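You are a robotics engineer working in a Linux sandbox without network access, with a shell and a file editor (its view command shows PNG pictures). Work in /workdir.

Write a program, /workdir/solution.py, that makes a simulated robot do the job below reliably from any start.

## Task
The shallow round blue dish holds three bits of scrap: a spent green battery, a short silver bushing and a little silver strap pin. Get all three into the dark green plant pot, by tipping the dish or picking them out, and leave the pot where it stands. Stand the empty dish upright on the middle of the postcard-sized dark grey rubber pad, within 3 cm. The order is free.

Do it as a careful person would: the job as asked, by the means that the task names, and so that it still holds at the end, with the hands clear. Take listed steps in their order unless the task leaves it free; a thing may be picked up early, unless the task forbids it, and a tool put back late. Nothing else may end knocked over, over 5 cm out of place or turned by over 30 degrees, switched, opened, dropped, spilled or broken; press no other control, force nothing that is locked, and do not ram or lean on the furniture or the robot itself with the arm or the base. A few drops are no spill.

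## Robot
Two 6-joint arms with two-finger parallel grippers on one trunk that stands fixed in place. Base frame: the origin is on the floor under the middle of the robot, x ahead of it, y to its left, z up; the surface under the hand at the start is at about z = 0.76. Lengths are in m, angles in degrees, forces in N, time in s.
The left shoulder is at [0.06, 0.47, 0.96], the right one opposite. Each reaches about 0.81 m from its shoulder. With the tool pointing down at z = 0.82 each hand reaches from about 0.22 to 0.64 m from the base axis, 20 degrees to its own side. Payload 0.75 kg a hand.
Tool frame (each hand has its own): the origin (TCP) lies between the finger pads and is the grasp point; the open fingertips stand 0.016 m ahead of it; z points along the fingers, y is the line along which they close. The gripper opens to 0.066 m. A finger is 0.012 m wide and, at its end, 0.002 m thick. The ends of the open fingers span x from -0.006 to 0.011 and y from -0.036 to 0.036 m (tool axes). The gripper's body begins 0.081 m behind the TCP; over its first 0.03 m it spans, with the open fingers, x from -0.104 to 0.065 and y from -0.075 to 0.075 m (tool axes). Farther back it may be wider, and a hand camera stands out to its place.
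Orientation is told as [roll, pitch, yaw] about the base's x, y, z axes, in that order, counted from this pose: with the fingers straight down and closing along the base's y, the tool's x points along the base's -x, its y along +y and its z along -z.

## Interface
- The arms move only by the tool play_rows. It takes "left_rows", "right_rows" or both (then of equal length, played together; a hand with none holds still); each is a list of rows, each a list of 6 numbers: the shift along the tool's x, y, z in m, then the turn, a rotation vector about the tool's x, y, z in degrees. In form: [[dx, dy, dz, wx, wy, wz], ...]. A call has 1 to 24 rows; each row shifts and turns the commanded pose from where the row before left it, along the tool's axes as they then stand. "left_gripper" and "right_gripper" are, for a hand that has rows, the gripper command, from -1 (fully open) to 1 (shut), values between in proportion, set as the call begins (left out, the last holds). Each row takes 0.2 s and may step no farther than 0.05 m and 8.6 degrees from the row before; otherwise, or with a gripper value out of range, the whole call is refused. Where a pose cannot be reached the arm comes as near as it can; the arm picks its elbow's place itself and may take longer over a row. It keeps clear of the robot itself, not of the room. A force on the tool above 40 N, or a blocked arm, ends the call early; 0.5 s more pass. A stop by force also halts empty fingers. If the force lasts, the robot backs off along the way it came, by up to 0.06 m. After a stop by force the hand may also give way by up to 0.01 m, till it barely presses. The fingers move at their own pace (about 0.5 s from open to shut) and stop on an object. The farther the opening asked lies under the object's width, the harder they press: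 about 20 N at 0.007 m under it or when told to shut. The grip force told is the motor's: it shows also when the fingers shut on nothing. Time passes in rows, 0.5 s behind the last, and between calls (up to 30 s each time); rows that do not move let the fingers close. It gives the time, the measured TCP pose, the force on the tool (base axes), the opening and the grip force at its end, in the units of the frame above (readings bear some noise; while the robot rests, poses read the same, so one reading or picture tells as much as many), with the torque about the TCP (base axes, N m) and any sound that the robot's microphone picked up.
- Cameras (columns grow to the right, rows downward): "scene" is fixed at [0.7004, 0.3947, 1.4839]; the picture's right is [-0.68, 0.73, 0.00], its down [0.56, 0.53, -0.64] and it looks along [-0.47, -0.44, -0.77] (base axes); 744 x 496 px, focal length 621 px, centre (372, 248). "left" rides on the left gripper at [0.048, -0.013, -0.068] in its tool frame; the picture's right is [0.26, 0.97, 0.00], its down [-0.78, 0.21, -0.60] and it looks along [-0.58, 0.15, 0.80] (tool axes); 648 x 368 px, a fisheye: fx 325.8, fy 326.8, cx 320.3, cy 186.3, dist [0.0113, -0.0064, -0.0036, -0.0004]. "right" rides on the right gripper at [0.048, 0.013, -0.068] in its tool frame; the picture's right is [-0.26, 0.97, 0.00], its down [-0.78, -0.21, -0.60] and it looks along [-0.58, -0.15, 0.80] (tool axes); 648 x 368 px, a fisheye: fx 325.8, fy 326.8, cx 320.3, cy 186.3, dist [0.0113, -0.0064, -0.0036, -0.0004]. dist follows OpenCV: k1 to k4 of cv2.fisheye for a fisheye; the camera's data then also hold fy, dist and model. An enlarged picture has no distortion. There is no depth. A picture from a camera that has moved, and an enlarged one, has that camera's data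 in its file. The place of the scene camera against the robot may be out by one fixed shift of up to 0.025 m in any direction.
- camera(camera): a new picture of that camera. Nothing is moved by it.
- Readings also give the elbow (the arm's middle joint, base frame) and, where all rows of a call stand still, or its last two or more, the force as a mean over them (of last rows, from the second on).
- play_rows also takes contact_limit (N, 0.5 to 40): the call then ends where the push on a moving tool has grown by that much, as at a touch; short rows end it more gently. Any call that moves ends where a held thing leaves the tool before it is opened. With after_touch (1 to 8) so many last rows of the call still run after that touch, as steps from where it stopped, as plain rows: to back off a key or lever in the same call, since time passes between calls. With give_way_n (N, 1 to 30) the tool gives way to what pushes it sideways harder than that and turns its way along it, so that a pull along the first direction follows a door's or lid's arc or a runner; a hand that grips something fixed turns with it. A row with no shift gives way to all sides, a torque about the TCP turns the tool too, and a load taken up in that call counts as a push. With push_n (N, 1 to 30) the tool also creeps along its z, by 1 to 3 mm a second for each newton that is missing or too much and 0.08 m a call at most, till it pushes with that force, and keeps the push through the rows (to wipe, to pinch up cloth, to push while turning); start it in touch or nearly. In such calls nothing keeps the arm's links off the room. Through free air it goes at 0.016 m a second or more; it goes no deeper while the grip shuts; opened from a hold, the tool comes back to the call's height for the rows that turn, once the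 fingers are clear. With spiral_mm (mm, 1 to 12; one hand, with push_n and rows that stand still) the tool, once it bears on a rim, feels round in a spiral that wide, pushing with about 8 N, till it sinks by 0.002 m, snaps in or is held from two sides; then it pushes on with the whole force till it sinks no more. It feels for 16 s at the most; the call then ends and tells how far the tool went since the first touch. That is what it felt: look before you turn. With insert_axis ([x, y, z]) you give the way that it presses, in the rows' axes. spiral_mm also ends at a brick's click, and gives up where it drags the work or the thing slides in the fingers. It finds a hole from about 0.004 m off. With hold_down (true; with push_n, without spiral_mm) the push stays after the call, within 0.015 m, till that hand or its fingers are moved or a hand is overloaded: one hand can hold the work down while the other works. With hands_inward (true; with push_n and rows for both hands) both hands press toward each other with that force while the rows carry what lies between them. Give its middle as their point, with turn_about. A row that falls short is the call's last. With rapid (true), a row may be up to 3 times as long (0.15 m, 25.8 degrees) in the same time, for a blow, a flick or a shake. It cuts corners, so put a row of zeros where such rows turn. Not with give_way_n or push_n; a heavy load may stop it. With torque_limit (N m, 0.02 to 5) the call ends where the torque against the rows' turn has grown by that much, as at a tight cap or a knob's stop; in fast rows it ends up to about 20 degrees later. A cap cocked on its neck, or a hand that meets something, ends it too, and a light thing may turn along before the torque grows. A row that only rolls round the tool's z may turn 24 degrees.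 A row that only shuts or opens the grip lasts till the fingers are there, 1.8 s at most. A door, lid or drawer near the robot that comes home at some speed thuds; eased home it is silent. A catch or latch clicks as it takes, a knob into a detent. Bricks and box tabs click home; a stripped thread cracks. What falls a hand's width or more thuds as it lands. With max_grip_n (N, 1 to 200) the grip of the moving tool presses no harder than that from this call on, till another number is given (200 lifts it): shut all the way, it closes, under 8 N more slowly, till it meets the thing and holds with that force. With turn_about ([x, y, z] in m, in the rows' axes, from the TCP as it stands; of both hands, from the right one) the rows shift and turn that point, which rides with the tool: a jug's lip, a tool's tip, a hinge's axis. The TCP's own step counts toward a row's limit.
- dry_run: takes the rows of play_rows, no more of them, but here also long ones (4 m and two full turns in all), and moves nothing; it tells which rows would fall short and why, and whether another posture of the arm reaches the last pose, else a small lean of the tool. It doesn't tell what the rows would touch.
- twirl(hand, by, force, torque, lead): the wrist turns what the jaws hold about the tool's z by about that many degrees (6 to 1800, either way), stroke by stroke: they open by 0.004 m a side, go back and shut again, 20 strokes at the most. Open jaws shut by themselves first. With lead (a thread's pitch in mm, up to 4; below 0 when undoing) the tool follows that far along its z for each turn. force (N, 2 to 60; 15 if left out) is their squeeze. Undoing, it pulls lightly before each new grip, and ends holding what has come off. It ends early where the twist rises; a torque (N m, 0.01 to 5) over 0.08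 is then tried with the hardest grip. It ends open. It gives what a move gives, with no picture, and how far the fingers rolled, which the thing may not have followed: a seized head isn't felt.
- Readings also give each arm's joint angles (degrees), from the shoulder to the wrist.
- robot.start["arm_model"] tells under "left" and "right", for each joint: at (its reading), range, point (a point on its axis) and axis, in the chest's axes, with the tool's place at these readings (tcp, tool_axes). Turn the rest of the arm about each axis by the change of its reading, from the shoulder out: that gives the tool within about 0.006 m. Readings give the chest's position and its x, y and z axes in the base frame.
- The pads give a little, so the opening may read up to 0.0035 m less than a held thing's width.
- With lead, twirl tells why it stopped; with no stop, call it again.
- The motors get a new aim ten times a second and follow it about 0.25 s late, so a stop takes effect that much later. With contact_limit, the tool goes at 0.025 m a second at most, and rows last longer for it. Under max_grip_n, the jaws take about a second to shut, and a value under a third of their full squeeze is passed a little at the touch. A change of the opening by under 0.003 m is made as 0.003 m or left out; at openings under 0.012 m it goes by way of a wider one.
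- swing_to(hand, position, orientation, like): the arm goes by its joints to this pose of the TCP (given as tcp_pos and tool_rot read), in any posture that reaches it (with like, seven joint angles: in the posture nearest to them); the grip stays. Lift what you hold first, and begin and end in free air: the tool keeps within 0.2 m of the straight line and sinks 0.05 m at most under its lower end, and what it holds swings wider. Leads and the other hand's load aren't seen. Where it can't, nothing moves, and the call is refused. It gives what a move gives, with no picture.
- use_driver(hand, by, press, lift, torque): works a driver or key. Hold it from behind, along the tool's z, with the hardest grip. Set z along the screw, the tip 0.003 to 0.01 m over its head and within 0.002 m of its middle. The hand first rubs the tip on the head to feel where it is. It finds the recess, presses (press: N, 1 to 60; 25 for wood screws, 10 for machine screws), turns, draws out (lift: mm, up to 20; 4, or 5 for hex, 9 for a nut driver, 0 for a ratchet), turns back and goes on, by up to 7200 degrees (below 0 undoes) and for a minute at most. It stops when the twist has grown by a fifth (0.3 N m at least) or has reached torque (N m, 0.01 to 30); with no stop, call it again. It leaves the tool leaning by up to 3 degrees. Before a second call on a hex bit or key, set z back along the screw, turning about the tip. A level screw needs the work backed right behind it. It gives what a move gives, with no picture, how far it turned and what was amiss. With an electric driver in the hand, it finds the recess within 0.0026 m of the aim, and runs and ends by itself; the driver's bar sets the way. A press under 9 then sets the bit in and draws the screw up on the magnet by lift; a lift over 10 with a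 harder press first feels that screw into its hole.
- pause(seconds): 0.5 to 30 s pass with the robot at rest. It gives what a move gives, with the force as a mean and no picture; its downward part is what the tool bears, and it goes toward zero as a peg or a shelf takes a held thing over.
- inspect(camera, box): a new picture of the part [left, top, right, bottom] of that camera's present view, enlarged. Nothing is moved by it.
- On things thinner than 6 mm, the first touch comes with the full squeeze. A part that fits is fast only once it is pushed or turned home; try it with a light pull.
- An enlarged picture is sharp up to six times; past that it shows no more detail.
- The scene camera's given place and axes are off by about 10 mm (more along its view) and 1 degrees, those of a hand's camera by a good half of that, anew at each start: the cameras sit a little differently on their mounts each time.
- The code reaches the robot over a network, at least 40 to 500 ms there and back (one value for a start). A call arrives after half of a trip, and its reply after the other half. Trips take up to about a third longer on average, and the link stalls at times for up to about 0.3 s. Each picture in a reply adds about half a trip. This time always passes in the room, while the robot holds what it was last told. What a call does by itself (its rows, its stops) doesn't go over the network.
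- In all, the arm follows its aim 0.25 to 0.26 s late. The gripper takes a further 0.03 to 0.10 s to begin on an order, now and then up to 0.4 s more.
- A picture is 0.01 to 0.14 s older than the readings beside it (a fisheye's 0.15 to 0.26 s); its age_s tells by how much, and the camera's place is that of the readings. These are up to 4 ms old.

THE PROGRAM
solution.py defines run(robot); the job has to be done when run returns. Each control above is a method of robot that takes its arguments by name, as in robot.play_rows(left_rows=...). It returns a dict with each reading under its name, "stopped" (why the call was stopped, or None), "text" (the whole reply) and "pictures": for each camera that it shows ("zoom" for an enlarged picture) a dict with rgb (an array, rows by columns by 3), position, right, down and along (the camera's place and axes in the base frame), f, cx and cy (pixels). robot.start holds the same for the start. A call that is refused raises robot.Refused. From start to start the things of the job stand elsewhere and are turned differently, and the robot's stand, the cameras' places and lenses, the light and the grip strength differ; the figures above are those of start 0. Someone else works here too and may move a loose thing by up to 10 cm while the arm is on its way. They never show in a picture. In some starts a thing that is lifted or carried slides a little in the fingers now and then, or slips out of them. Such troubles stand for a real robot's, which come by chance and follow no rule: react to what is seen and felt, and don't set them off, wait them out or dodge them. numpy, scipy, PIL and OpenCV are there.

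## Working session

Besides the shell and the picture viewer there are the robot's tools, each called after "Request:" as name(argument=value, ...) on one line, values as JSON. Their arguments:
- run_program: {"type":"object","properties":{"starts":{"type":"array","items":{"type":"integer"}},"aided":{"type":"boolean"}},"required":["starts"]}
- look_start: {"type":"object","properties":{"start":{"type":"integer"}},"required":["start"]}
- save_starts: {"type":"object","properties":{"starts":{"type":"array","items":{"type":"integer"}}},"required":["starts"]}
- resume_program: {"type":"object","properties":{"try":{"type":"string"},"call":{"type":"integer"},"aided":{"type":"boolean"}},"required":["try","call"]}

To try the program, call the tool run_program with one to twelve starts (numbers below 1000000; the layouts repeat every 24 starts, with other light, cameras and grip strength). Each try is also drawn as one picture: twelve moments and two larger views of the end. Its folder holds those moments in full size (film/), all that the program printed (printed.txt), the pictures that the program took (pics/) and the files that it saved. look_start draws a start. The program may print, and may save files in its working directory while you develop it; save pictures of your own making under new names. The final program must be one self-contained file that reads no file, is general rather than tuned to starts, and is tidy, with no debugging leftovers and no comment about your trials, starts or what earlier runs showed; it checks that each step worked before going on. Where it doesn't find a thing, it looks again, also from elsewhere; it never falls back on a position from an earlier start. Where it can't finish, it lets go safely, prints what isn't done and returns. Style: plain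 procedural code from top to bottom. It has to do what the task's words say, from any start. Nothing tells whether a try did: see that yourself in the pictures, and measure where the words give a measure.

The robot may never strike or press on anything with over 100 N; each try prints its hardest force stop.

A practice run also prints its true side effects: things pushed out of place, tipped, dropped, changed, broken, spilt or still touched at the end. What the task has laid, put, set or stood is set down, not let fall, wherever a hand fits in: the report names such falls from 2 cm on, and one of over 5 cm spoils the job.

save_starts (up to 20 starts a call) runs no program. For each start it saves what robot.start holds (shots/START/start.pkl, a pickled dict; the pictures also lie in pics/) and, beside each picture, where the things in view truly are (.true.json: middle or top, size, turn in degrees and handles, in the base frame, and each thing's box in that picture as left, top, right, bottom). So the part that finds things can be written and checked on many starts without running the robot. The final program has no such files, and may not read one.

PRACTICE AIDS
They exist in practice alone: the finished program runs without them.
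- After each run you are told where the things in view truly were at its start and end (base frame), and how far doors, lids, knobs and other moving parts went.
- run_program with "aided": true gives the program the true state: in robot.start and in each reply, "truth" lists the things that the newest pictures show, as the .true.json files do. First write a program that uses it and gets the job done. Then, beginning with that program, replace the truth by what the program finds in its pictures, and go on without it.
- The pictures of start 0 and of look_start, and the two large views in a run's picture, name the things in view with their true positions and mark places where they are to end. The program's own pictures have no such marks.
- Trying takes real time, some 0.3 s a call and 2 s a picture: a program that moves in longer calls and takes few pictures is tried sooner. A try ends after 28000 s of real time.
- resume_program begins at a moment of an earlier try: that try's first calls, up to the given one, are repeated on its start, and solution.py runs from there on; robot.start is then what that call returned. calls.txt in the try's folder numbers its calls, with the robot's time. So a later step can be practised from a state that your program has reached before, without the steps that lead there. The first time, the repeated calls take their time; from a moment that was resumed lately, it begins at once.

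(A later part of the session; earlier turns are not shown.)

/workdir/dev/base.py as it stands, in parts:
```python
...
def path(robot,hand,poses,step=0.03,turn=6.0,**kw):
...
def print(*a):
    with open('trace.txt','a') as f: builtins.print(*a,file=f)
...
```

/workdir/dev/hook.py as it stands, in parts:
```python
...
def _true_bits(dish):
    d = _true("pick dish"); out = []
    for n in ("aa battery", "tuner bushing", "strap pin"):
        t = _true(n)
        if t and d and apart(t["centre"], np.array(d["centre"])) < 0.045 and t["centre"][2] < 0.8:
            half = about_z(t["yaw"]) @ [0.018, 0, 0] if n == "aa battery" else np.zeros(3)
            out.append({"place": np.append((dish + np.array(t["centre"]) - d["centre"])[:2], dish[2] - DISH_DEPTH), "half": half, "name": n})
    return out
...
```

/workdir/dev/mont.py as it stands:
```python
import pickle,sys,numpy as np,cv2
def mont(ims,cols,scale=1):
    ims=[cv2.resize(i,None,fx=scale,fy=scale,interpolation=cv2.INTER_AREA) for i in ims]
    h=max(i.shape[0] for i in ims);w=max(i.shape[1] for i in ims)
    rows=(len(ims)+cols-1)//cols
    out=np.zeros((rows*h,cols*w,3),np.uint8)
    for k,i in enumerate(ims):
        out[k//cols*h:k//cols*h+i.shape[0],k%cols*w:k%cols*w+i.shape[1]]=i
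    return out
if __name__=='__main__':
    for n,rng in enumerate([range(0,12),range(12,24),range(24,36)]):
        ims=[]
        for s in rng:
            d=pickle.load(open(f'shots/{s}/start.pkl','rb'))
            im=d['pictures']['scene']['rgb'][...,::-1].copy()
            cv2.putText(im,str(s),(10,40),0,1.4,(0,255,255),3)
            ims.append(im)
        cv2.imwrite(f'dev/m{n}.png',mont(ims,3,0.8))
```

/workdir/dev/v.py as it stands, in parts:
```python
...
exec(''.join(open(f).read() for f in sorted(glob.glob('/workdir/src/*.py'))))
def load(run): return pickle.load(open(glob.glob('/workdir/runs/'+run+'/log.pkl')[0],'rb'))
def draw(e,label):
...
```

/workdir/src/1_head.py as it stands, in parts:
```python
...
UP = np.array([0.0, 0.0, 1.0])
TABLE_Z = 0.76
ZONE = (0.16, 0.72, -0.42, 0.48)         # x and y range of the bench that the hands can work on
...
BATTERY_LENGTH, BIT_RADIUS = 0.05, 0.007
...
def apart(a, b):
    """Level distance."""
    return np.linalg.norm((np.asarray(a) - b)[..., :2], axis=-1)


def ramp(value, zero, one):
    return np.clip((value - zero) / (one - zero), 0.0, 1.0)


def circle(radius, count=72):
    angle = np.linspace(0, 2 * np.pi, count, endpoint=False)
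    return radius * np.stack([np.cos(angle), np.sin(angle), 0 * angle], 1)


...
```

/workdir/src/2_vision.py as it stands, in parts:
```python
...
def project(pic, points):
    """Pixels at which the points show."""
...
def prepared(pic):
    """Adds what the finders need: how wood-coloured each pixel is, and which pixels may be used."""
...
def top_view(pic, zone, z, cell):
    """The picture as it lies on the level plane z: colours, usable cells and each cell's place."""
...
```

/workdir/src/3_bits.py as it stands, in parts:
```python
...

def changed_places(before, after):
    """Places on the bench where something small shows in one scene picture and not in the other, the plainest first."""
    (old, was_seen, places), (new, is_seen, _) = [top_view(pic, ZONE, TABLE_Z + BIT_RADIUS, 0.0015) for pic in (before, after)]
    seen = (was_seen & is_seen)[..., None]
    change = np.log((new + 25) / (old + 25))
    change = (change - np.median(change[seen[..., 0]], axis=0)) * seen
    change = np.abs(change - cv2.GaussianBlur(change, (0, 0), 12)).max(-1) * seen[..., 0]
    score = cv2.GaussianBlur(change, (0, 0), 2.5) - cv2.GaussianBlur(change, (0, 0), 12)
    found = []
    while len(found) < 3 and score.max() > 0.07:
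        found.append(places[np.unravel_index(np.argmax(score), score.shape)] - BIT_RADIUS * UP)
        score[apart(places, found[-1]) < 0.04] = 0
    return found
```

View /workdir/dev/a.png

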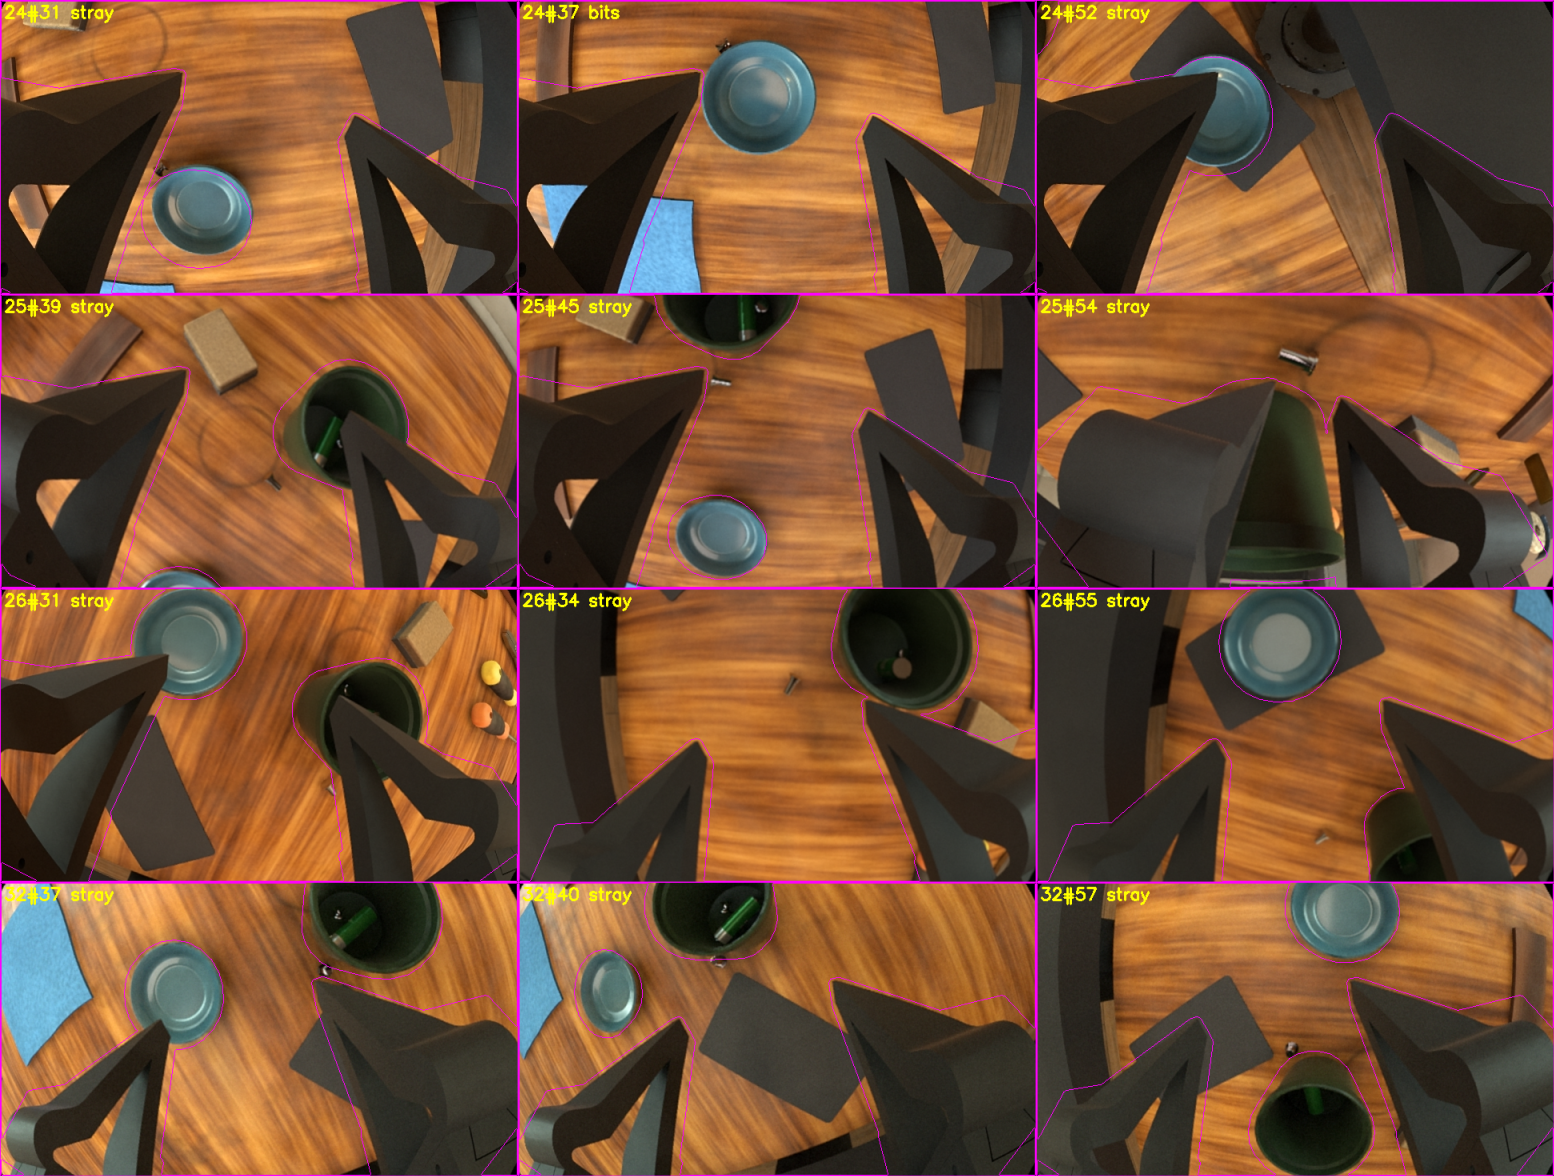

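```bash
cd /workdir; python - <<'E'
p='/workdir/src/3_bits.py'; s=open(p).read()
s=s[:s.index('def changed_places')]+'''def find_specks(pic, z):
    """Places on the bench (at height z) that are green like the battery or differ from all that is close around them."""
    rgb, usable, places = top_view(pic, ZONE, z + BIT_RADIUS, 0.001)
    usable = cv2.erode(usable.astype(np.uint8), np.ones((3, 3), np.uint8)) > 0
    total = rgb.sum(-1) + 30
    looks = cv2.GaussianBlur(np.dstack([(rgb[..., 0] - rgb[..., 2]) / total, 0.15 * np.log(total)]), (0, 0), 2)
    least, sides = np.ones(usable.shape), np.zeros(usable.shape)
    for shift in np.round(circle(14, 16)[:, :2]).astype(int):
        seen = np.roll(usable, shift, (0, 1))
        least = np.where(seen, np.minimum(least, np.linalg.norm(looks - np.roll(looks, shift, (0, 1)), axis=-1)), least)
        sides += seen
    green = ramp((rgb[..., 1] - rgb[..., [0, 2]].max(-1)) / total, 0.08, 0.14) * usable
    score = np.maximum(least * (sides > 8), 0.25 * cv2.GaussianBlur(green, (0, 0), 4)) * usable
    found = []
    while len(found) < 4 and score.max() > 0.04:
        found.append((places[np.unravel_index(np.argmax(score), score.shape)] - BIT_RADIUS * UP, score.max()))
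        score[apart(places, found[-1][0]) < 0.035] = 0
    return found
'''
open(p,'w').write(s)
E
cat > dev/t_speck.py <<'E'
import sys;sys.path.insert(0,'/workdir/dev')
from v import *
np.set_printoptions(suppress=True,precision=3,linewidth=200)
ims=[]
for f in sorted(glob.glob('/workdir/runs/'+sys.argv[1]+'/log.pkl')):
    L=pickle.load(open(f,'rb'))
    for i,e in enumerate(L):
        if not(e['tag'] in('before','after') or e['tag']=='stray' and e['radius']>0.05): continue
        pic={**prepared(e['pic']),'usable':e['usable'].astype(np.float32)}
        T=[t for t in e['truth'] or [] if t['name'] in("aa battery","tuner bushing","strap pin")]
        out=[];im=draw({**e,'place':None},f.split('start')[1][:2]+'#%d'%i);show=False
        k=im.shape[0]/pic['rgb'].shape[0]
        for p,sc in find_specks(pic,TABLE_Z):
            ok=any(apart(p,t['centre'])<(0.06 if 'tip' not in pic else 0.03) for t in T)
            out.append(('OK ' if ok else 'no ')+'%.2f'%sc+str(p[:2]))
            u=tuple((project(pic,p+0.007*UP)*k).astype(int));cv2.circle(im,u,14,(0,255,0) if ok else (0,0,255),1);cv2.putText(im,'%.2f'%sc,(u[0]+14,u[1]),0,0.6,(255,255,255),1);show|=(not ok and sc>float(sys.argv[2]))
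        print(f.split('/')[-2],i,e['tag'],out)
        if show: ims.append(im)
print(len(ims));cv2.imwrite('dev/a.png',mont(ims[:20],4,0.6))
E
python dev/t_speck.py '013*' 0.07
```

```text
013_start24 27 before ['no 0.13[0.563 0.267]', 'no 0.12[0.715 0.266]', 'no 0.10[0.188 0.197]', 'no 0.09[0.359 0.017]']
013_start24 28 after ['no 0.12[0.563 0.267]', 'no 0.12[0.714 0.266]', 'no 0.10[0.188 0.197]', 'no 0.09[0.312 0.163]']
013_start24 31 stray ['no 0.17[0.474 0.143]', 'no 0.17[0.702 0.025]', 'no 0.16[0.533 0.276]', 'no 0.16[0.443 0.185]']
013_start24 34 stray ['no 0.14[ 0.602 -0.166]', 'no 0.10[0.718 0.002]', 'no 0.09[0.645 0.312]', 'no 0.06[ 0.642 -0.062]']
013_start24 48 before ['no 0.13[0.563 0.267]', 'no 0.12[0.715 0.266]', 'no 0.10[0.188 0.197]', 'no 0.09[0.359 0.017]']
013_start24 49 after ['OK 0.17[0.539 0.124]', 'no 0.12[0.563 0.267]', 'no 0.12[0.714 0.266]', 'no 0.10[0.187 0.196]']
013_start24 52 stray ['no 0.11[0.354 0.033]', 'no 0.09[0.296 0.173]', 'no 0.08[0.242 0.066]', 'no 0.07[0.205 0.114]']
013_start24 58 stray ['no 0.16[0.516 0.404]', 'no 0.15[0.507 0.45 ]', 'no 0.15[0.52  0.369]', 'OK 0.14[0.524 0.143]']
013_start24 61 stray ['no 0.20[ 0.659 -0.244]', 'no 0.19[0.523 0.339]', 'no 0.17[0.509 0.427]', 'no 0.16[0.234 0.024]']
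013_start24 64 stray ['no 0.19[0.519 0.329]', 'no 0.15[0.513 0.364]', 'OK 0.13[0.517 0.143]', 'no 0.13[ 0.226 -0.002]']
013_start24 67 stray ['no 0.21[ 0.607 -0.181]', 'no 0.12[ 0.665 -0.161]', 'no 0.10[ 0.239 -0.105]', 'no 0.09[ 0.162 -0.089]']
013_start25 32 before ['no 0.11[0.566 0.217]', 'no 0.11[0.576 0.312]', 'no 0.10[0.576 0.082]', 'no 0.09[0.65 0.31]']
013_start25 33 after ['no 0.11[0.576 0.312]', 'no 0.11[0.562 0.218]', 'no 0.09[0.576 0.074]', 'no 0.09[0.648 0.31 ]']
013_start25 36 stray ['no 0.14[ 0.189 -0.082]', 'no 0.10[0.35  0.026]', 'no 0.10[0.549 0.354]', 'no 0.10[0.449 0.144]']
013_start25 39 stray ['OK 0.14[0.505 0.036]', 'no 0.06[0.592 0.003]', 'no 0.06[0.495 0.136]', 'no 0.06[ 0.58  -0.034]']
013_start25 42 stray ['no 0.10[ 0.288 -0.035]', 'no 0.09[0.262 0.01 ]', 'no 0.09[0.298 0.149]', 'no 0.09[0.371 0.003]']
013_start25 45 stray ['OK 0.22[0.504 0.038]', 'no 0.12[0.242 0.034]', 'no 0.11[ 0.269 -0.008]', 'no 0.10[ 0.295 -0.049]']
013_start25 60 stray ['OK 0.21[0.48  0.028]', 'no 0.17[ 0.714 -0.229]', 'no 0.12[ 0.314 -0.046]', 'no 0.11[0.357 0.036]']
013_start26 27 before ['no 0.13[ 0.542 -0.375]', 'no 0.09[0.394 0.063]', 'no 0.09[ 0.548 -0.33 ]', 'no 0.08[ 0.593 -0.148]']
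013_start26 28 after ['no 0.13[ 0.542 -0.375]', 'no 0.09[0.381 0.093]', 'no 0.09[ 0.549 -0.33 ]', 'no 0.08[0.325 0.154]']
013_start26 31 stray ['no 0.20[0.191 0.059]', 'OK 0.15[ 0.373 -0.097]', 'no 0.15[ 0.705 -0.22 ]', 'no 0.11[ 0.61  -0.366]']
013_start26 34 stray ['no 0.21[ 0.258 -0.014]', 'OK 0.14[ 0.376 -0.098]', 'no 0.12[0.641 0.052]', 'no 0.09[ 0.186 -0.007]']
013_start26 48 before ['no 0.13[ 0.542 -0.375]', 'no 0.09[0.394 0.063]', 'no 0.09[ 0.548 -0.33 ]', 'no 0.08[ 0.593 -0.148]']
013_start26 49 after ['no 0.13[ 0.542 -0.375]', 'no 0.11[0.223 0.05 ]', 'no 0.09[0.381 0.093]', 'no 0.09[ 0.545 -0.338]']
013_start26 52 stray ['no 0.11[0.505 0.261]', 'no 0.11[0.506 0.185]', 'no 0.09[0.382 0.089]', 'no 0.08[0.199 0.096]']
013_start26 55 stray ['OK 0.20[ 0.382 -0.096]', 'no 0.09[0.499 0.202]', 'no 0.09[0.375 0.09 ]', 'no 0.08[0.189 0.058]']
013_start26 58 stray ['OK 0.19[ 0.372 -0.099]', 'no 0.19[ 0.619 -0.268]', 'no 0.12[0.187 0.115]', 'no 0.10[ 0.58 -0.28]']
013_start26 61 stray ['no 0.13[0.303 0.137]', 'no 0.11[0.503 0.183]', 'no 0.11[0.502 0.251]', 'no 0.10[ 0.602 -0.294]']
013_start26 64 stray ['no 0.21[ 0.26  -0.016]', 'OK 0.13[ 0.375 -0.099]', 'no 0.09[ 0.175 -0.003]', 'no 0.08[0.633 0.033]']
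013_start27 29 before ['no 0.16[0.52  0.162]', 'no 0.12[0.486 0.243]', 'no 0.12[0.528 0.213]', 'no 0.11[ 0.372 -0.147]']
013_start27 30 after ['OK 0.23[0.458 0.092]', 'no 0.15[0.52  0.162]', 'no 0.12[0.528 0.213]', 'no 0.12[0.482 0.242]']
013_start27 33 stray ['OK 0.22[0.468 0.071]', 'OK 0.15[0.467 0.106]', 'no 0.12[0.512 0.129]', 'no 0.09[0.391 0.129]']
013_start29 27 before ['no 0.13[0.515 0.238]', 'no 0.12[0.495 0.162]', 'no 0.10[0.2   0.031]', 'no 0.10[0.599 0.236]']
013_start29 28 after ['OK 0.20[ 0.411 -0.046]', 'no 0.13[0.515 0.238]', 'no 0.12[0.493 0.163]', 'no 0.10[0.2   0.031]']
013_start29 31 stray ['OK 0.27[ 0.401 -0.053]', 'no 0.12[0.51  0.221]', 'no 0.11[0.579 0.209]', 'no 0.10[ 0.23  -0.066]']
013_start32 27 before ['no 0.13[0.496 0.323]', 'no 0.10[ 0.341 -0.145]', 'no 0.10[ 0.231 -0.107]', 'no 0.10[ 0.282 -0.183]']
013_start32 28 after ['no 0.14[0.496 0.323]', 'no 0.11[ 0.231 -0.107]', 'no 0.11[ 0.341 -0.145]', 'no 0.10[ 0.289 -0.178]']
013_start32 31 stray ['no 0.17[0.489 0.207]', 'OK 0.14[ 0.412 -0.106]', 'no 0.11[ 0.218 -0.127]', 'no 0.11[ 0.296 -0.074]']
013_start32 34 stray ['no 0.22[ 0.211 -0.352]', 'no 0.19[0.678 0.134]', 'no 0.15[ 0.428 -0.026]', 'no 0.14[0.493 0.194]']
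013_start32 37 stray ['no 0.17[0.486 0.191]', 'no 0.16[0.474 0.285]', 'no 0.13[ 0.198 -0.063]', 'no 0.13[0.63 0.13]']
013_start32 40 stray ['no 0.15[0.475 0.191]', 'no 0.15[0.611 0.04 ]', 'no 0.14[0.469 0.302]', 'no 0.14[0.617 0.125]']
013_start32 50 before ['no 0.13[0.496 0.323]', 'no 0.10[ 0.341 -0.145]', 'no 0.10[ 0.231 -0.107]', 'no 0.10[ 0.282 -0.183]']
013_start32 51 after ['no 0.13[0.496 0.323]', 'no 0.10[ 0.233 -0.106]', 'no 0.10[ 0.335 -0.15 ]', 'no 0.10[ 0.282 -0.183]']
013_start32 54 stray ['no 0.24[ 0.209 -0.34 ]', 'no 0.17[0.678 0.136]', 'no 0.14[0.493 0.2  ]', 'no 0.13[ 0.426 -0.02 ]']
013_start32 57 stray ['OK 0.24[ 0.419 -0.091]', 'no 0.12[ 0.371 -0.126]', 'no 0.11[ 0.341 -0.148]', 'no 0.11[ 0.238 -0.115]']
013_start32 60 stray ['OK 0.19[ 0.413 -0.091]', 'no 0.12[ 0.275 -0.188]', 'no 0.11[ 0.225 -0.123]', 'no 0.11[ 0.306 -0.167]']
013_start32 75 before ['no 0.13[0.496 0.323]', 'no 0.10[ 0.341 -0.145]', 'no 0.10[ 0.231 -0.107]', 'no 0.10[ 0.282 -0.183]']
013_start32 76 after ['no 0.14[0.496 0.323]', 'no 0.11[ 0.236 -0.104]', 'no 0.11[ 0.329 -0.153]', 'no 0.10[ 0.282 -0.183]']
013_start32 79 stray ['no 0.11[ 0.364 -0.07 ]', 'no 0.10[ 0.315 -0.059]', 'no 0.08[0.612 0.119]', 'no 0.08[ 0.449 -0.29 ]']
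013_start32 82 stray ['no 0.15[0.474 0.189]', 'no 0.13[0.462 0.276]', 'no 0.13[0.615 0.125]', 'no 0.12[0.467 0.239]']
013_start32 85 stray ['no 0.23[ 0.212 -0.336]', 'no 0.16[ 0.309 -0.192]', 'no 0.15[0.661 0.131]', 'no 0.15[0.493 0.197]']
013_start32 88 stray ['no 0.18[0.493 0.42 ]', 'no 0.17[0.486 0.193]', 'no 0.15[0.475 0.283]', 'no 0.15[ 0.199 -0.056]']
013_start32 91 stray ['no 0.15[0.475 0.192]', 'no 0.14[0.469 0.303]', 'no 0.13[0.618 0.126]', 'OK 0.13[ 0.407 -0.095]']
52
```

View /workdir/dev/a.png

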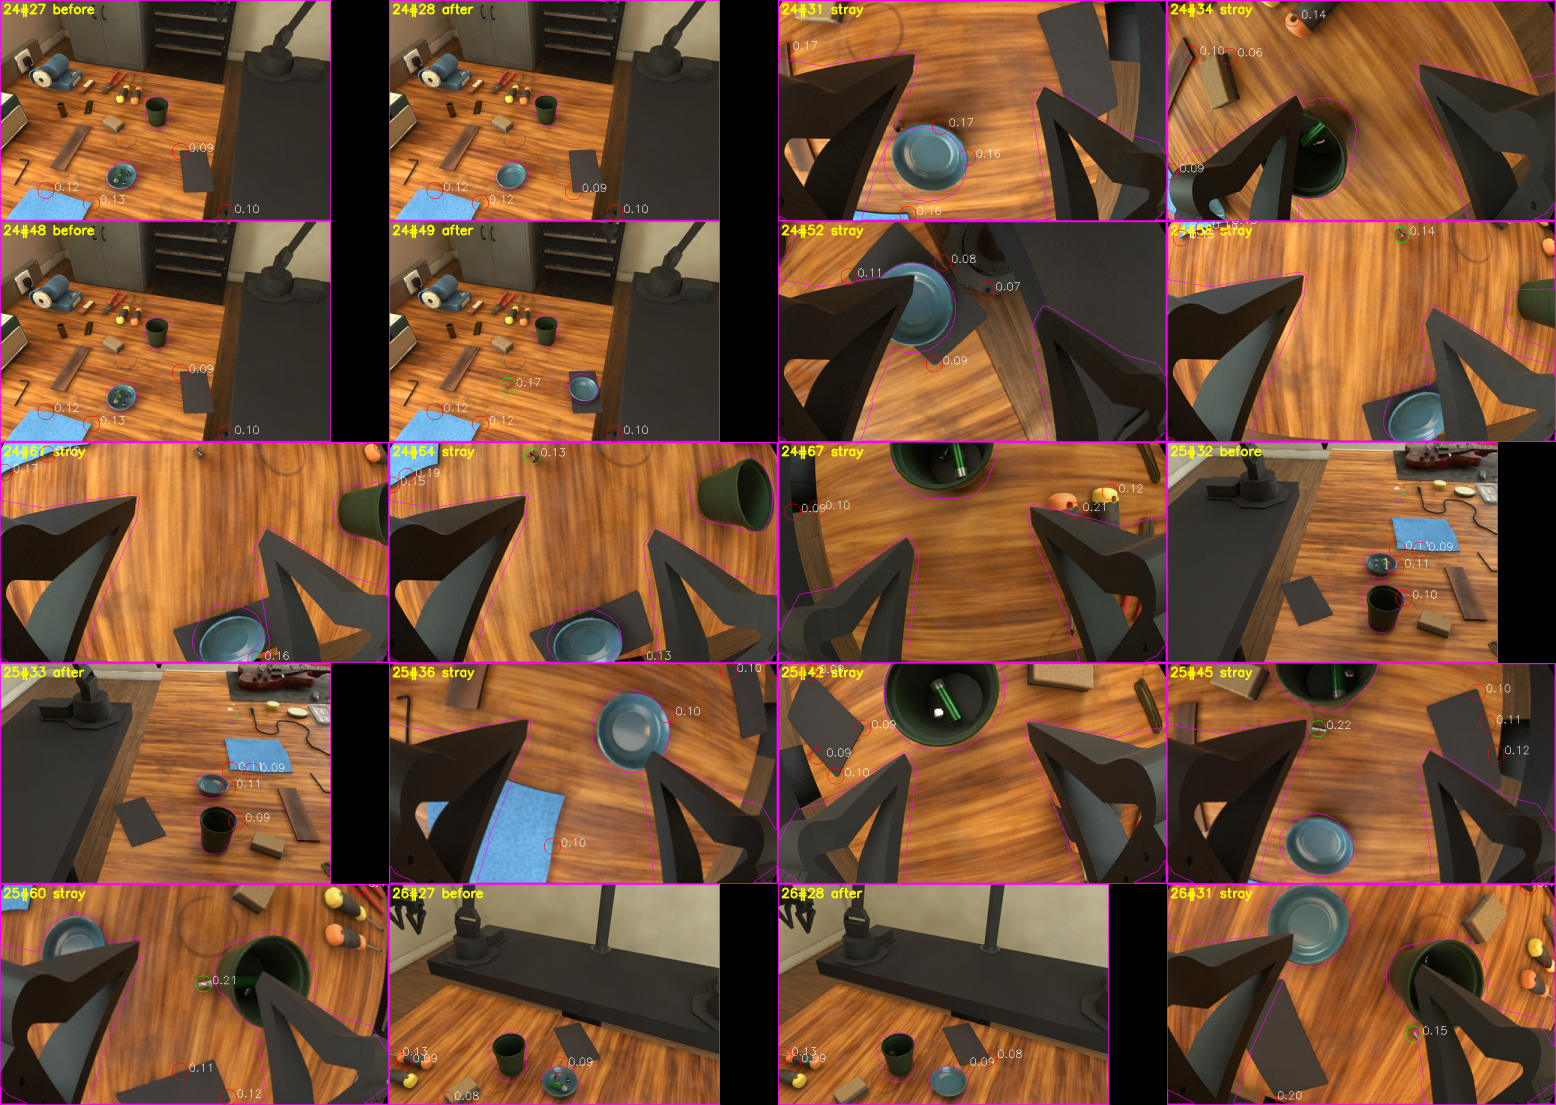

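```bash
cd /workdir; python - <<'E'
p='/workdir/src/3_bits.py'; s=open(p).read()
s=s[:s.index('def find_specks')]+'''def find_specks(pic, z):
    """Places on the bench (at height z) where a bit may lie, the likeliest first.

    Such a speck is green, or greyer than the wood on all sides of it, or far brighter than the pad on all sides of it.
    """
    rgb, usable, places = top_view(pic, ZONE, z + BIT_RADIUS, 0.001)
    total = rgb.sum(-1) + 30
    green = ramp((rgb[..., 1] - rgb[..., [0, 2]].max(-1)) / total, 0.08, 0.14) * usable
    looks = np.dstack([(rgb[..., 2] - rgb[..., 0]) / total, 0.12 * np.log(total)])
    own = cv2.GaussianBlur(looks * usable[..., None], (0, 0), 2)
    seen = cv2.GaussianBlur(usable.astype(np.float32), (0, 0), 2)
    own /= seen[..., None] + 1e-6
    lead, sides = np.ones(own.shape), np.zeros(usable.shape)
    for shift in np.round(circle(14, 16)[:, :2]).astype(int):
        beside = np.roll(usable, shift, (0, 1))
        lead = np.where(beside[..., None], np.minimum(lead, own - np.roll(own, shift, (0, 1))), lead)
        sides += beside
    score = np.maximum(lead[..., 0], lead[..., 1] * (own[..., 0] > -0.2)) * (sides > 8) * (seen > 0.9)
    score = np.maximum(score, 0.25 * cv2.GaussianBlur(green, (0, 0), 4))
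    found = []
    while len(found) < 4 and score.max() > 0.04:
        found.append((places[np.unravel_index(np.argmax(score), score.shape)] - BIT_RADIUS * UP, score.max()))
        score[apart(places, found[-1][0]) < 0.035] = 0
    return found
'''
open(p,'w').write(s)
E
python dev/t_speck.py '013*' 0.06 | grep -v "\[\]$"
```

```text
013_start24 27 before ['no 0.06[ 0.611 -0.202]', 'no 0.04[ 0.676 -0.196]', 'no 0.04[ 0.619 -0.35 ]']
013_start24 28 after ['no 0.06[ 0.611 -0.202]', 'no 0.05[ 0.619 -0.35 ]', 'no 0.04[ 0.676 -0.196]']
013_start24 31 stray ['no 0.15[0.458 0.155]', 'no 0.11[0.703 0.026]', 'no 0.09[0.494 0.14 ]']
013_start24 34 stray ['no 0.09[ 0.598 -0.156]', 'no 0.04[ 0.463 -0.309]']
013_start24 48 before ['no 0.06[ 0.611 -0.202]', 'no 0.04[ 0.676 -0.196]', 'no 0.04[ 0.619 -0.35 ]']
013_start24 49 after ['OK 0.17[0.539 0.124]', 'no 0.06[ 0.611 -0.202]', 'no 0.05[ 0.619 -0.35 ]', 'no 0.04[ 0.676 -0.196]']
013_start24 58 stray ['OK 0.14[0.524 0.143]', 'no 0.10[ 0.597 -0.023]', 'no 0.05[ 0.611 -0.218]']
013_start24 61 stray ['OK 0.16[0.522 0.144]', 'no 0.04[0.534 0.069]']
013_start24 64 stray ['OK 0.12[0.518 0.143]', 'no 0.07[ 0.225 -0.003]', 'no 0.05[0.528 0.067]']
013_start24 67 stray ['no 0.18[ 0.608 -0.181]', 'no 0.10[ 0.666 -0.159]']
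013_start25 32 before ['no 0.06[0.567 0.216]', 'no 0.05[0.572 0.06 ]']
013_start25 33 after ['no 0.09[0.572 0.059]', 'no 0.05[0.563 0.216]']
013_start25 39 stray ['OK 0.13[0.5   0.036]', 'no 0.05[0.536 0.064]']
013_start25 45 stray ['OK 0.22[0.504 0.038]']
013_start25 60 stray ['OK 0.20[0.48  0.026]', 'no 0.17[ 0.714 -0.229]', 'no 0.06[ 0.665 -0.157]', 'no 0.06[ 0.61  -0.273]']
013_start26 27 before ['no 0.12[ 0.542 -0.377]', 'no 0.04[0.393 0.063]']
013_start26 28 after ['no 0.12[ 0.542 -0.377]']
013_start26 31 stray ['OK 0.17[ 0.373 -0.098]', 'no 0.14[ 0.705 -0.221]', 'no 0.12[0.188 0.06 ]', 'no 0.05[ 0.486 -0.036]']
013_start26 34 stray ['no 0.21[ 0.258 -0.013]', 'OK 0.13[ 0.375 -0.099]', 'no 0.09[ 0.652 -0.082]']
013_start26 48 before ['no 0.12[ 0.542 -0.377]', 'no 0.04[0.393 0.063]']
013_start26 49 after ['no 0.12[ 0.542 -0.377]', 'no 0.07[0.224 0.051]']
013_start26 55 stray ['OK 0.20[ 0.382 -0.096]', 'no 0.05[0.561 0.174]']
013_start26 58 stray ['OK 0.19[ 0.372 -0.098]', 'no 0.05[0.277 0.337]', 'no 0.04[0.187 0.113]']
013_start26 61 stray ['no 0.07[ 0.553 -0.399]', 'no 0.05[ 0.486 -0.036]']
013_start26 64 stray ['no 0.19[ 0.256 -0.016]', 'OK 0.13[ 0.374 -0.101]']
013_start27 29 before ['no 0.07[ 0.354 -0.156]', 'no 0.04[ 0.462 -0.333]']
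013_start27 30 after ['OK 0.23[0.458 0.092]', 'OK 0.08[0.456 0.127]', 'no 0.06[ 0.354 -0.156]']
013_start27 33 stray ['OK 0.22[0.468 0.071]', 'OK 0.08[0.468 0.106]', 'no 0.05[ 0.642 -0.348]', 'no 0.05[0.539 0.053]']
013_start29 27 before ['no 0.09[0.496 0.162]']
013_start29 28 after ['OK 0.20[ 0.411 -0.045]', 'no 0.08[0.495 0.161]']
013_start29 31 stray ['OK 0.27[ 0.401 -0.053]']
013_start32 31 stray ['OK 0.09[ 0.411 -0.106]', 'no 0.05[ 0.428 -0.023]']
013_start32 34 stray ['no 0.24[0.677 0.135]', 'no 0.11[ 0.427 -0.027]', 'OK 0.07[ 0.412 -0.112]']
013_start32 37 stray ['no 0.06[0.481 0.411]', 'no 0.04[ 0.49  -0.086]']
013_start32 40 stray ['OK 0.10[ 0.406 -0.096]', 'no 0.05[0.483 0.002]']
013_start32 54 stray ['no 0.16[0.676 0.136]', 'no 0.10[ 0.408 -0.01 ]']
013_start32 57 stray ['OK 0.23[ 0.419 -0.091]']
013_start32 60 stray ['OK 0.19[ 0.413 -0.091]', 'no 0.06[ 0.663 -0.121]']
013_start32 79 stray ['no 0.05[ 0.59  -0.044]']
013_start32 82 stray ['OK 0.08[ 0.404 -0.097]']
013_start32 85 stray ['no 0.08[0.675 0.138]']
013_start32 88 stray ['no 0.18[0.493 0.42 ]']
013_start32 91 stray ['OK 0.13[ 0.407 -0.096]']
24
```

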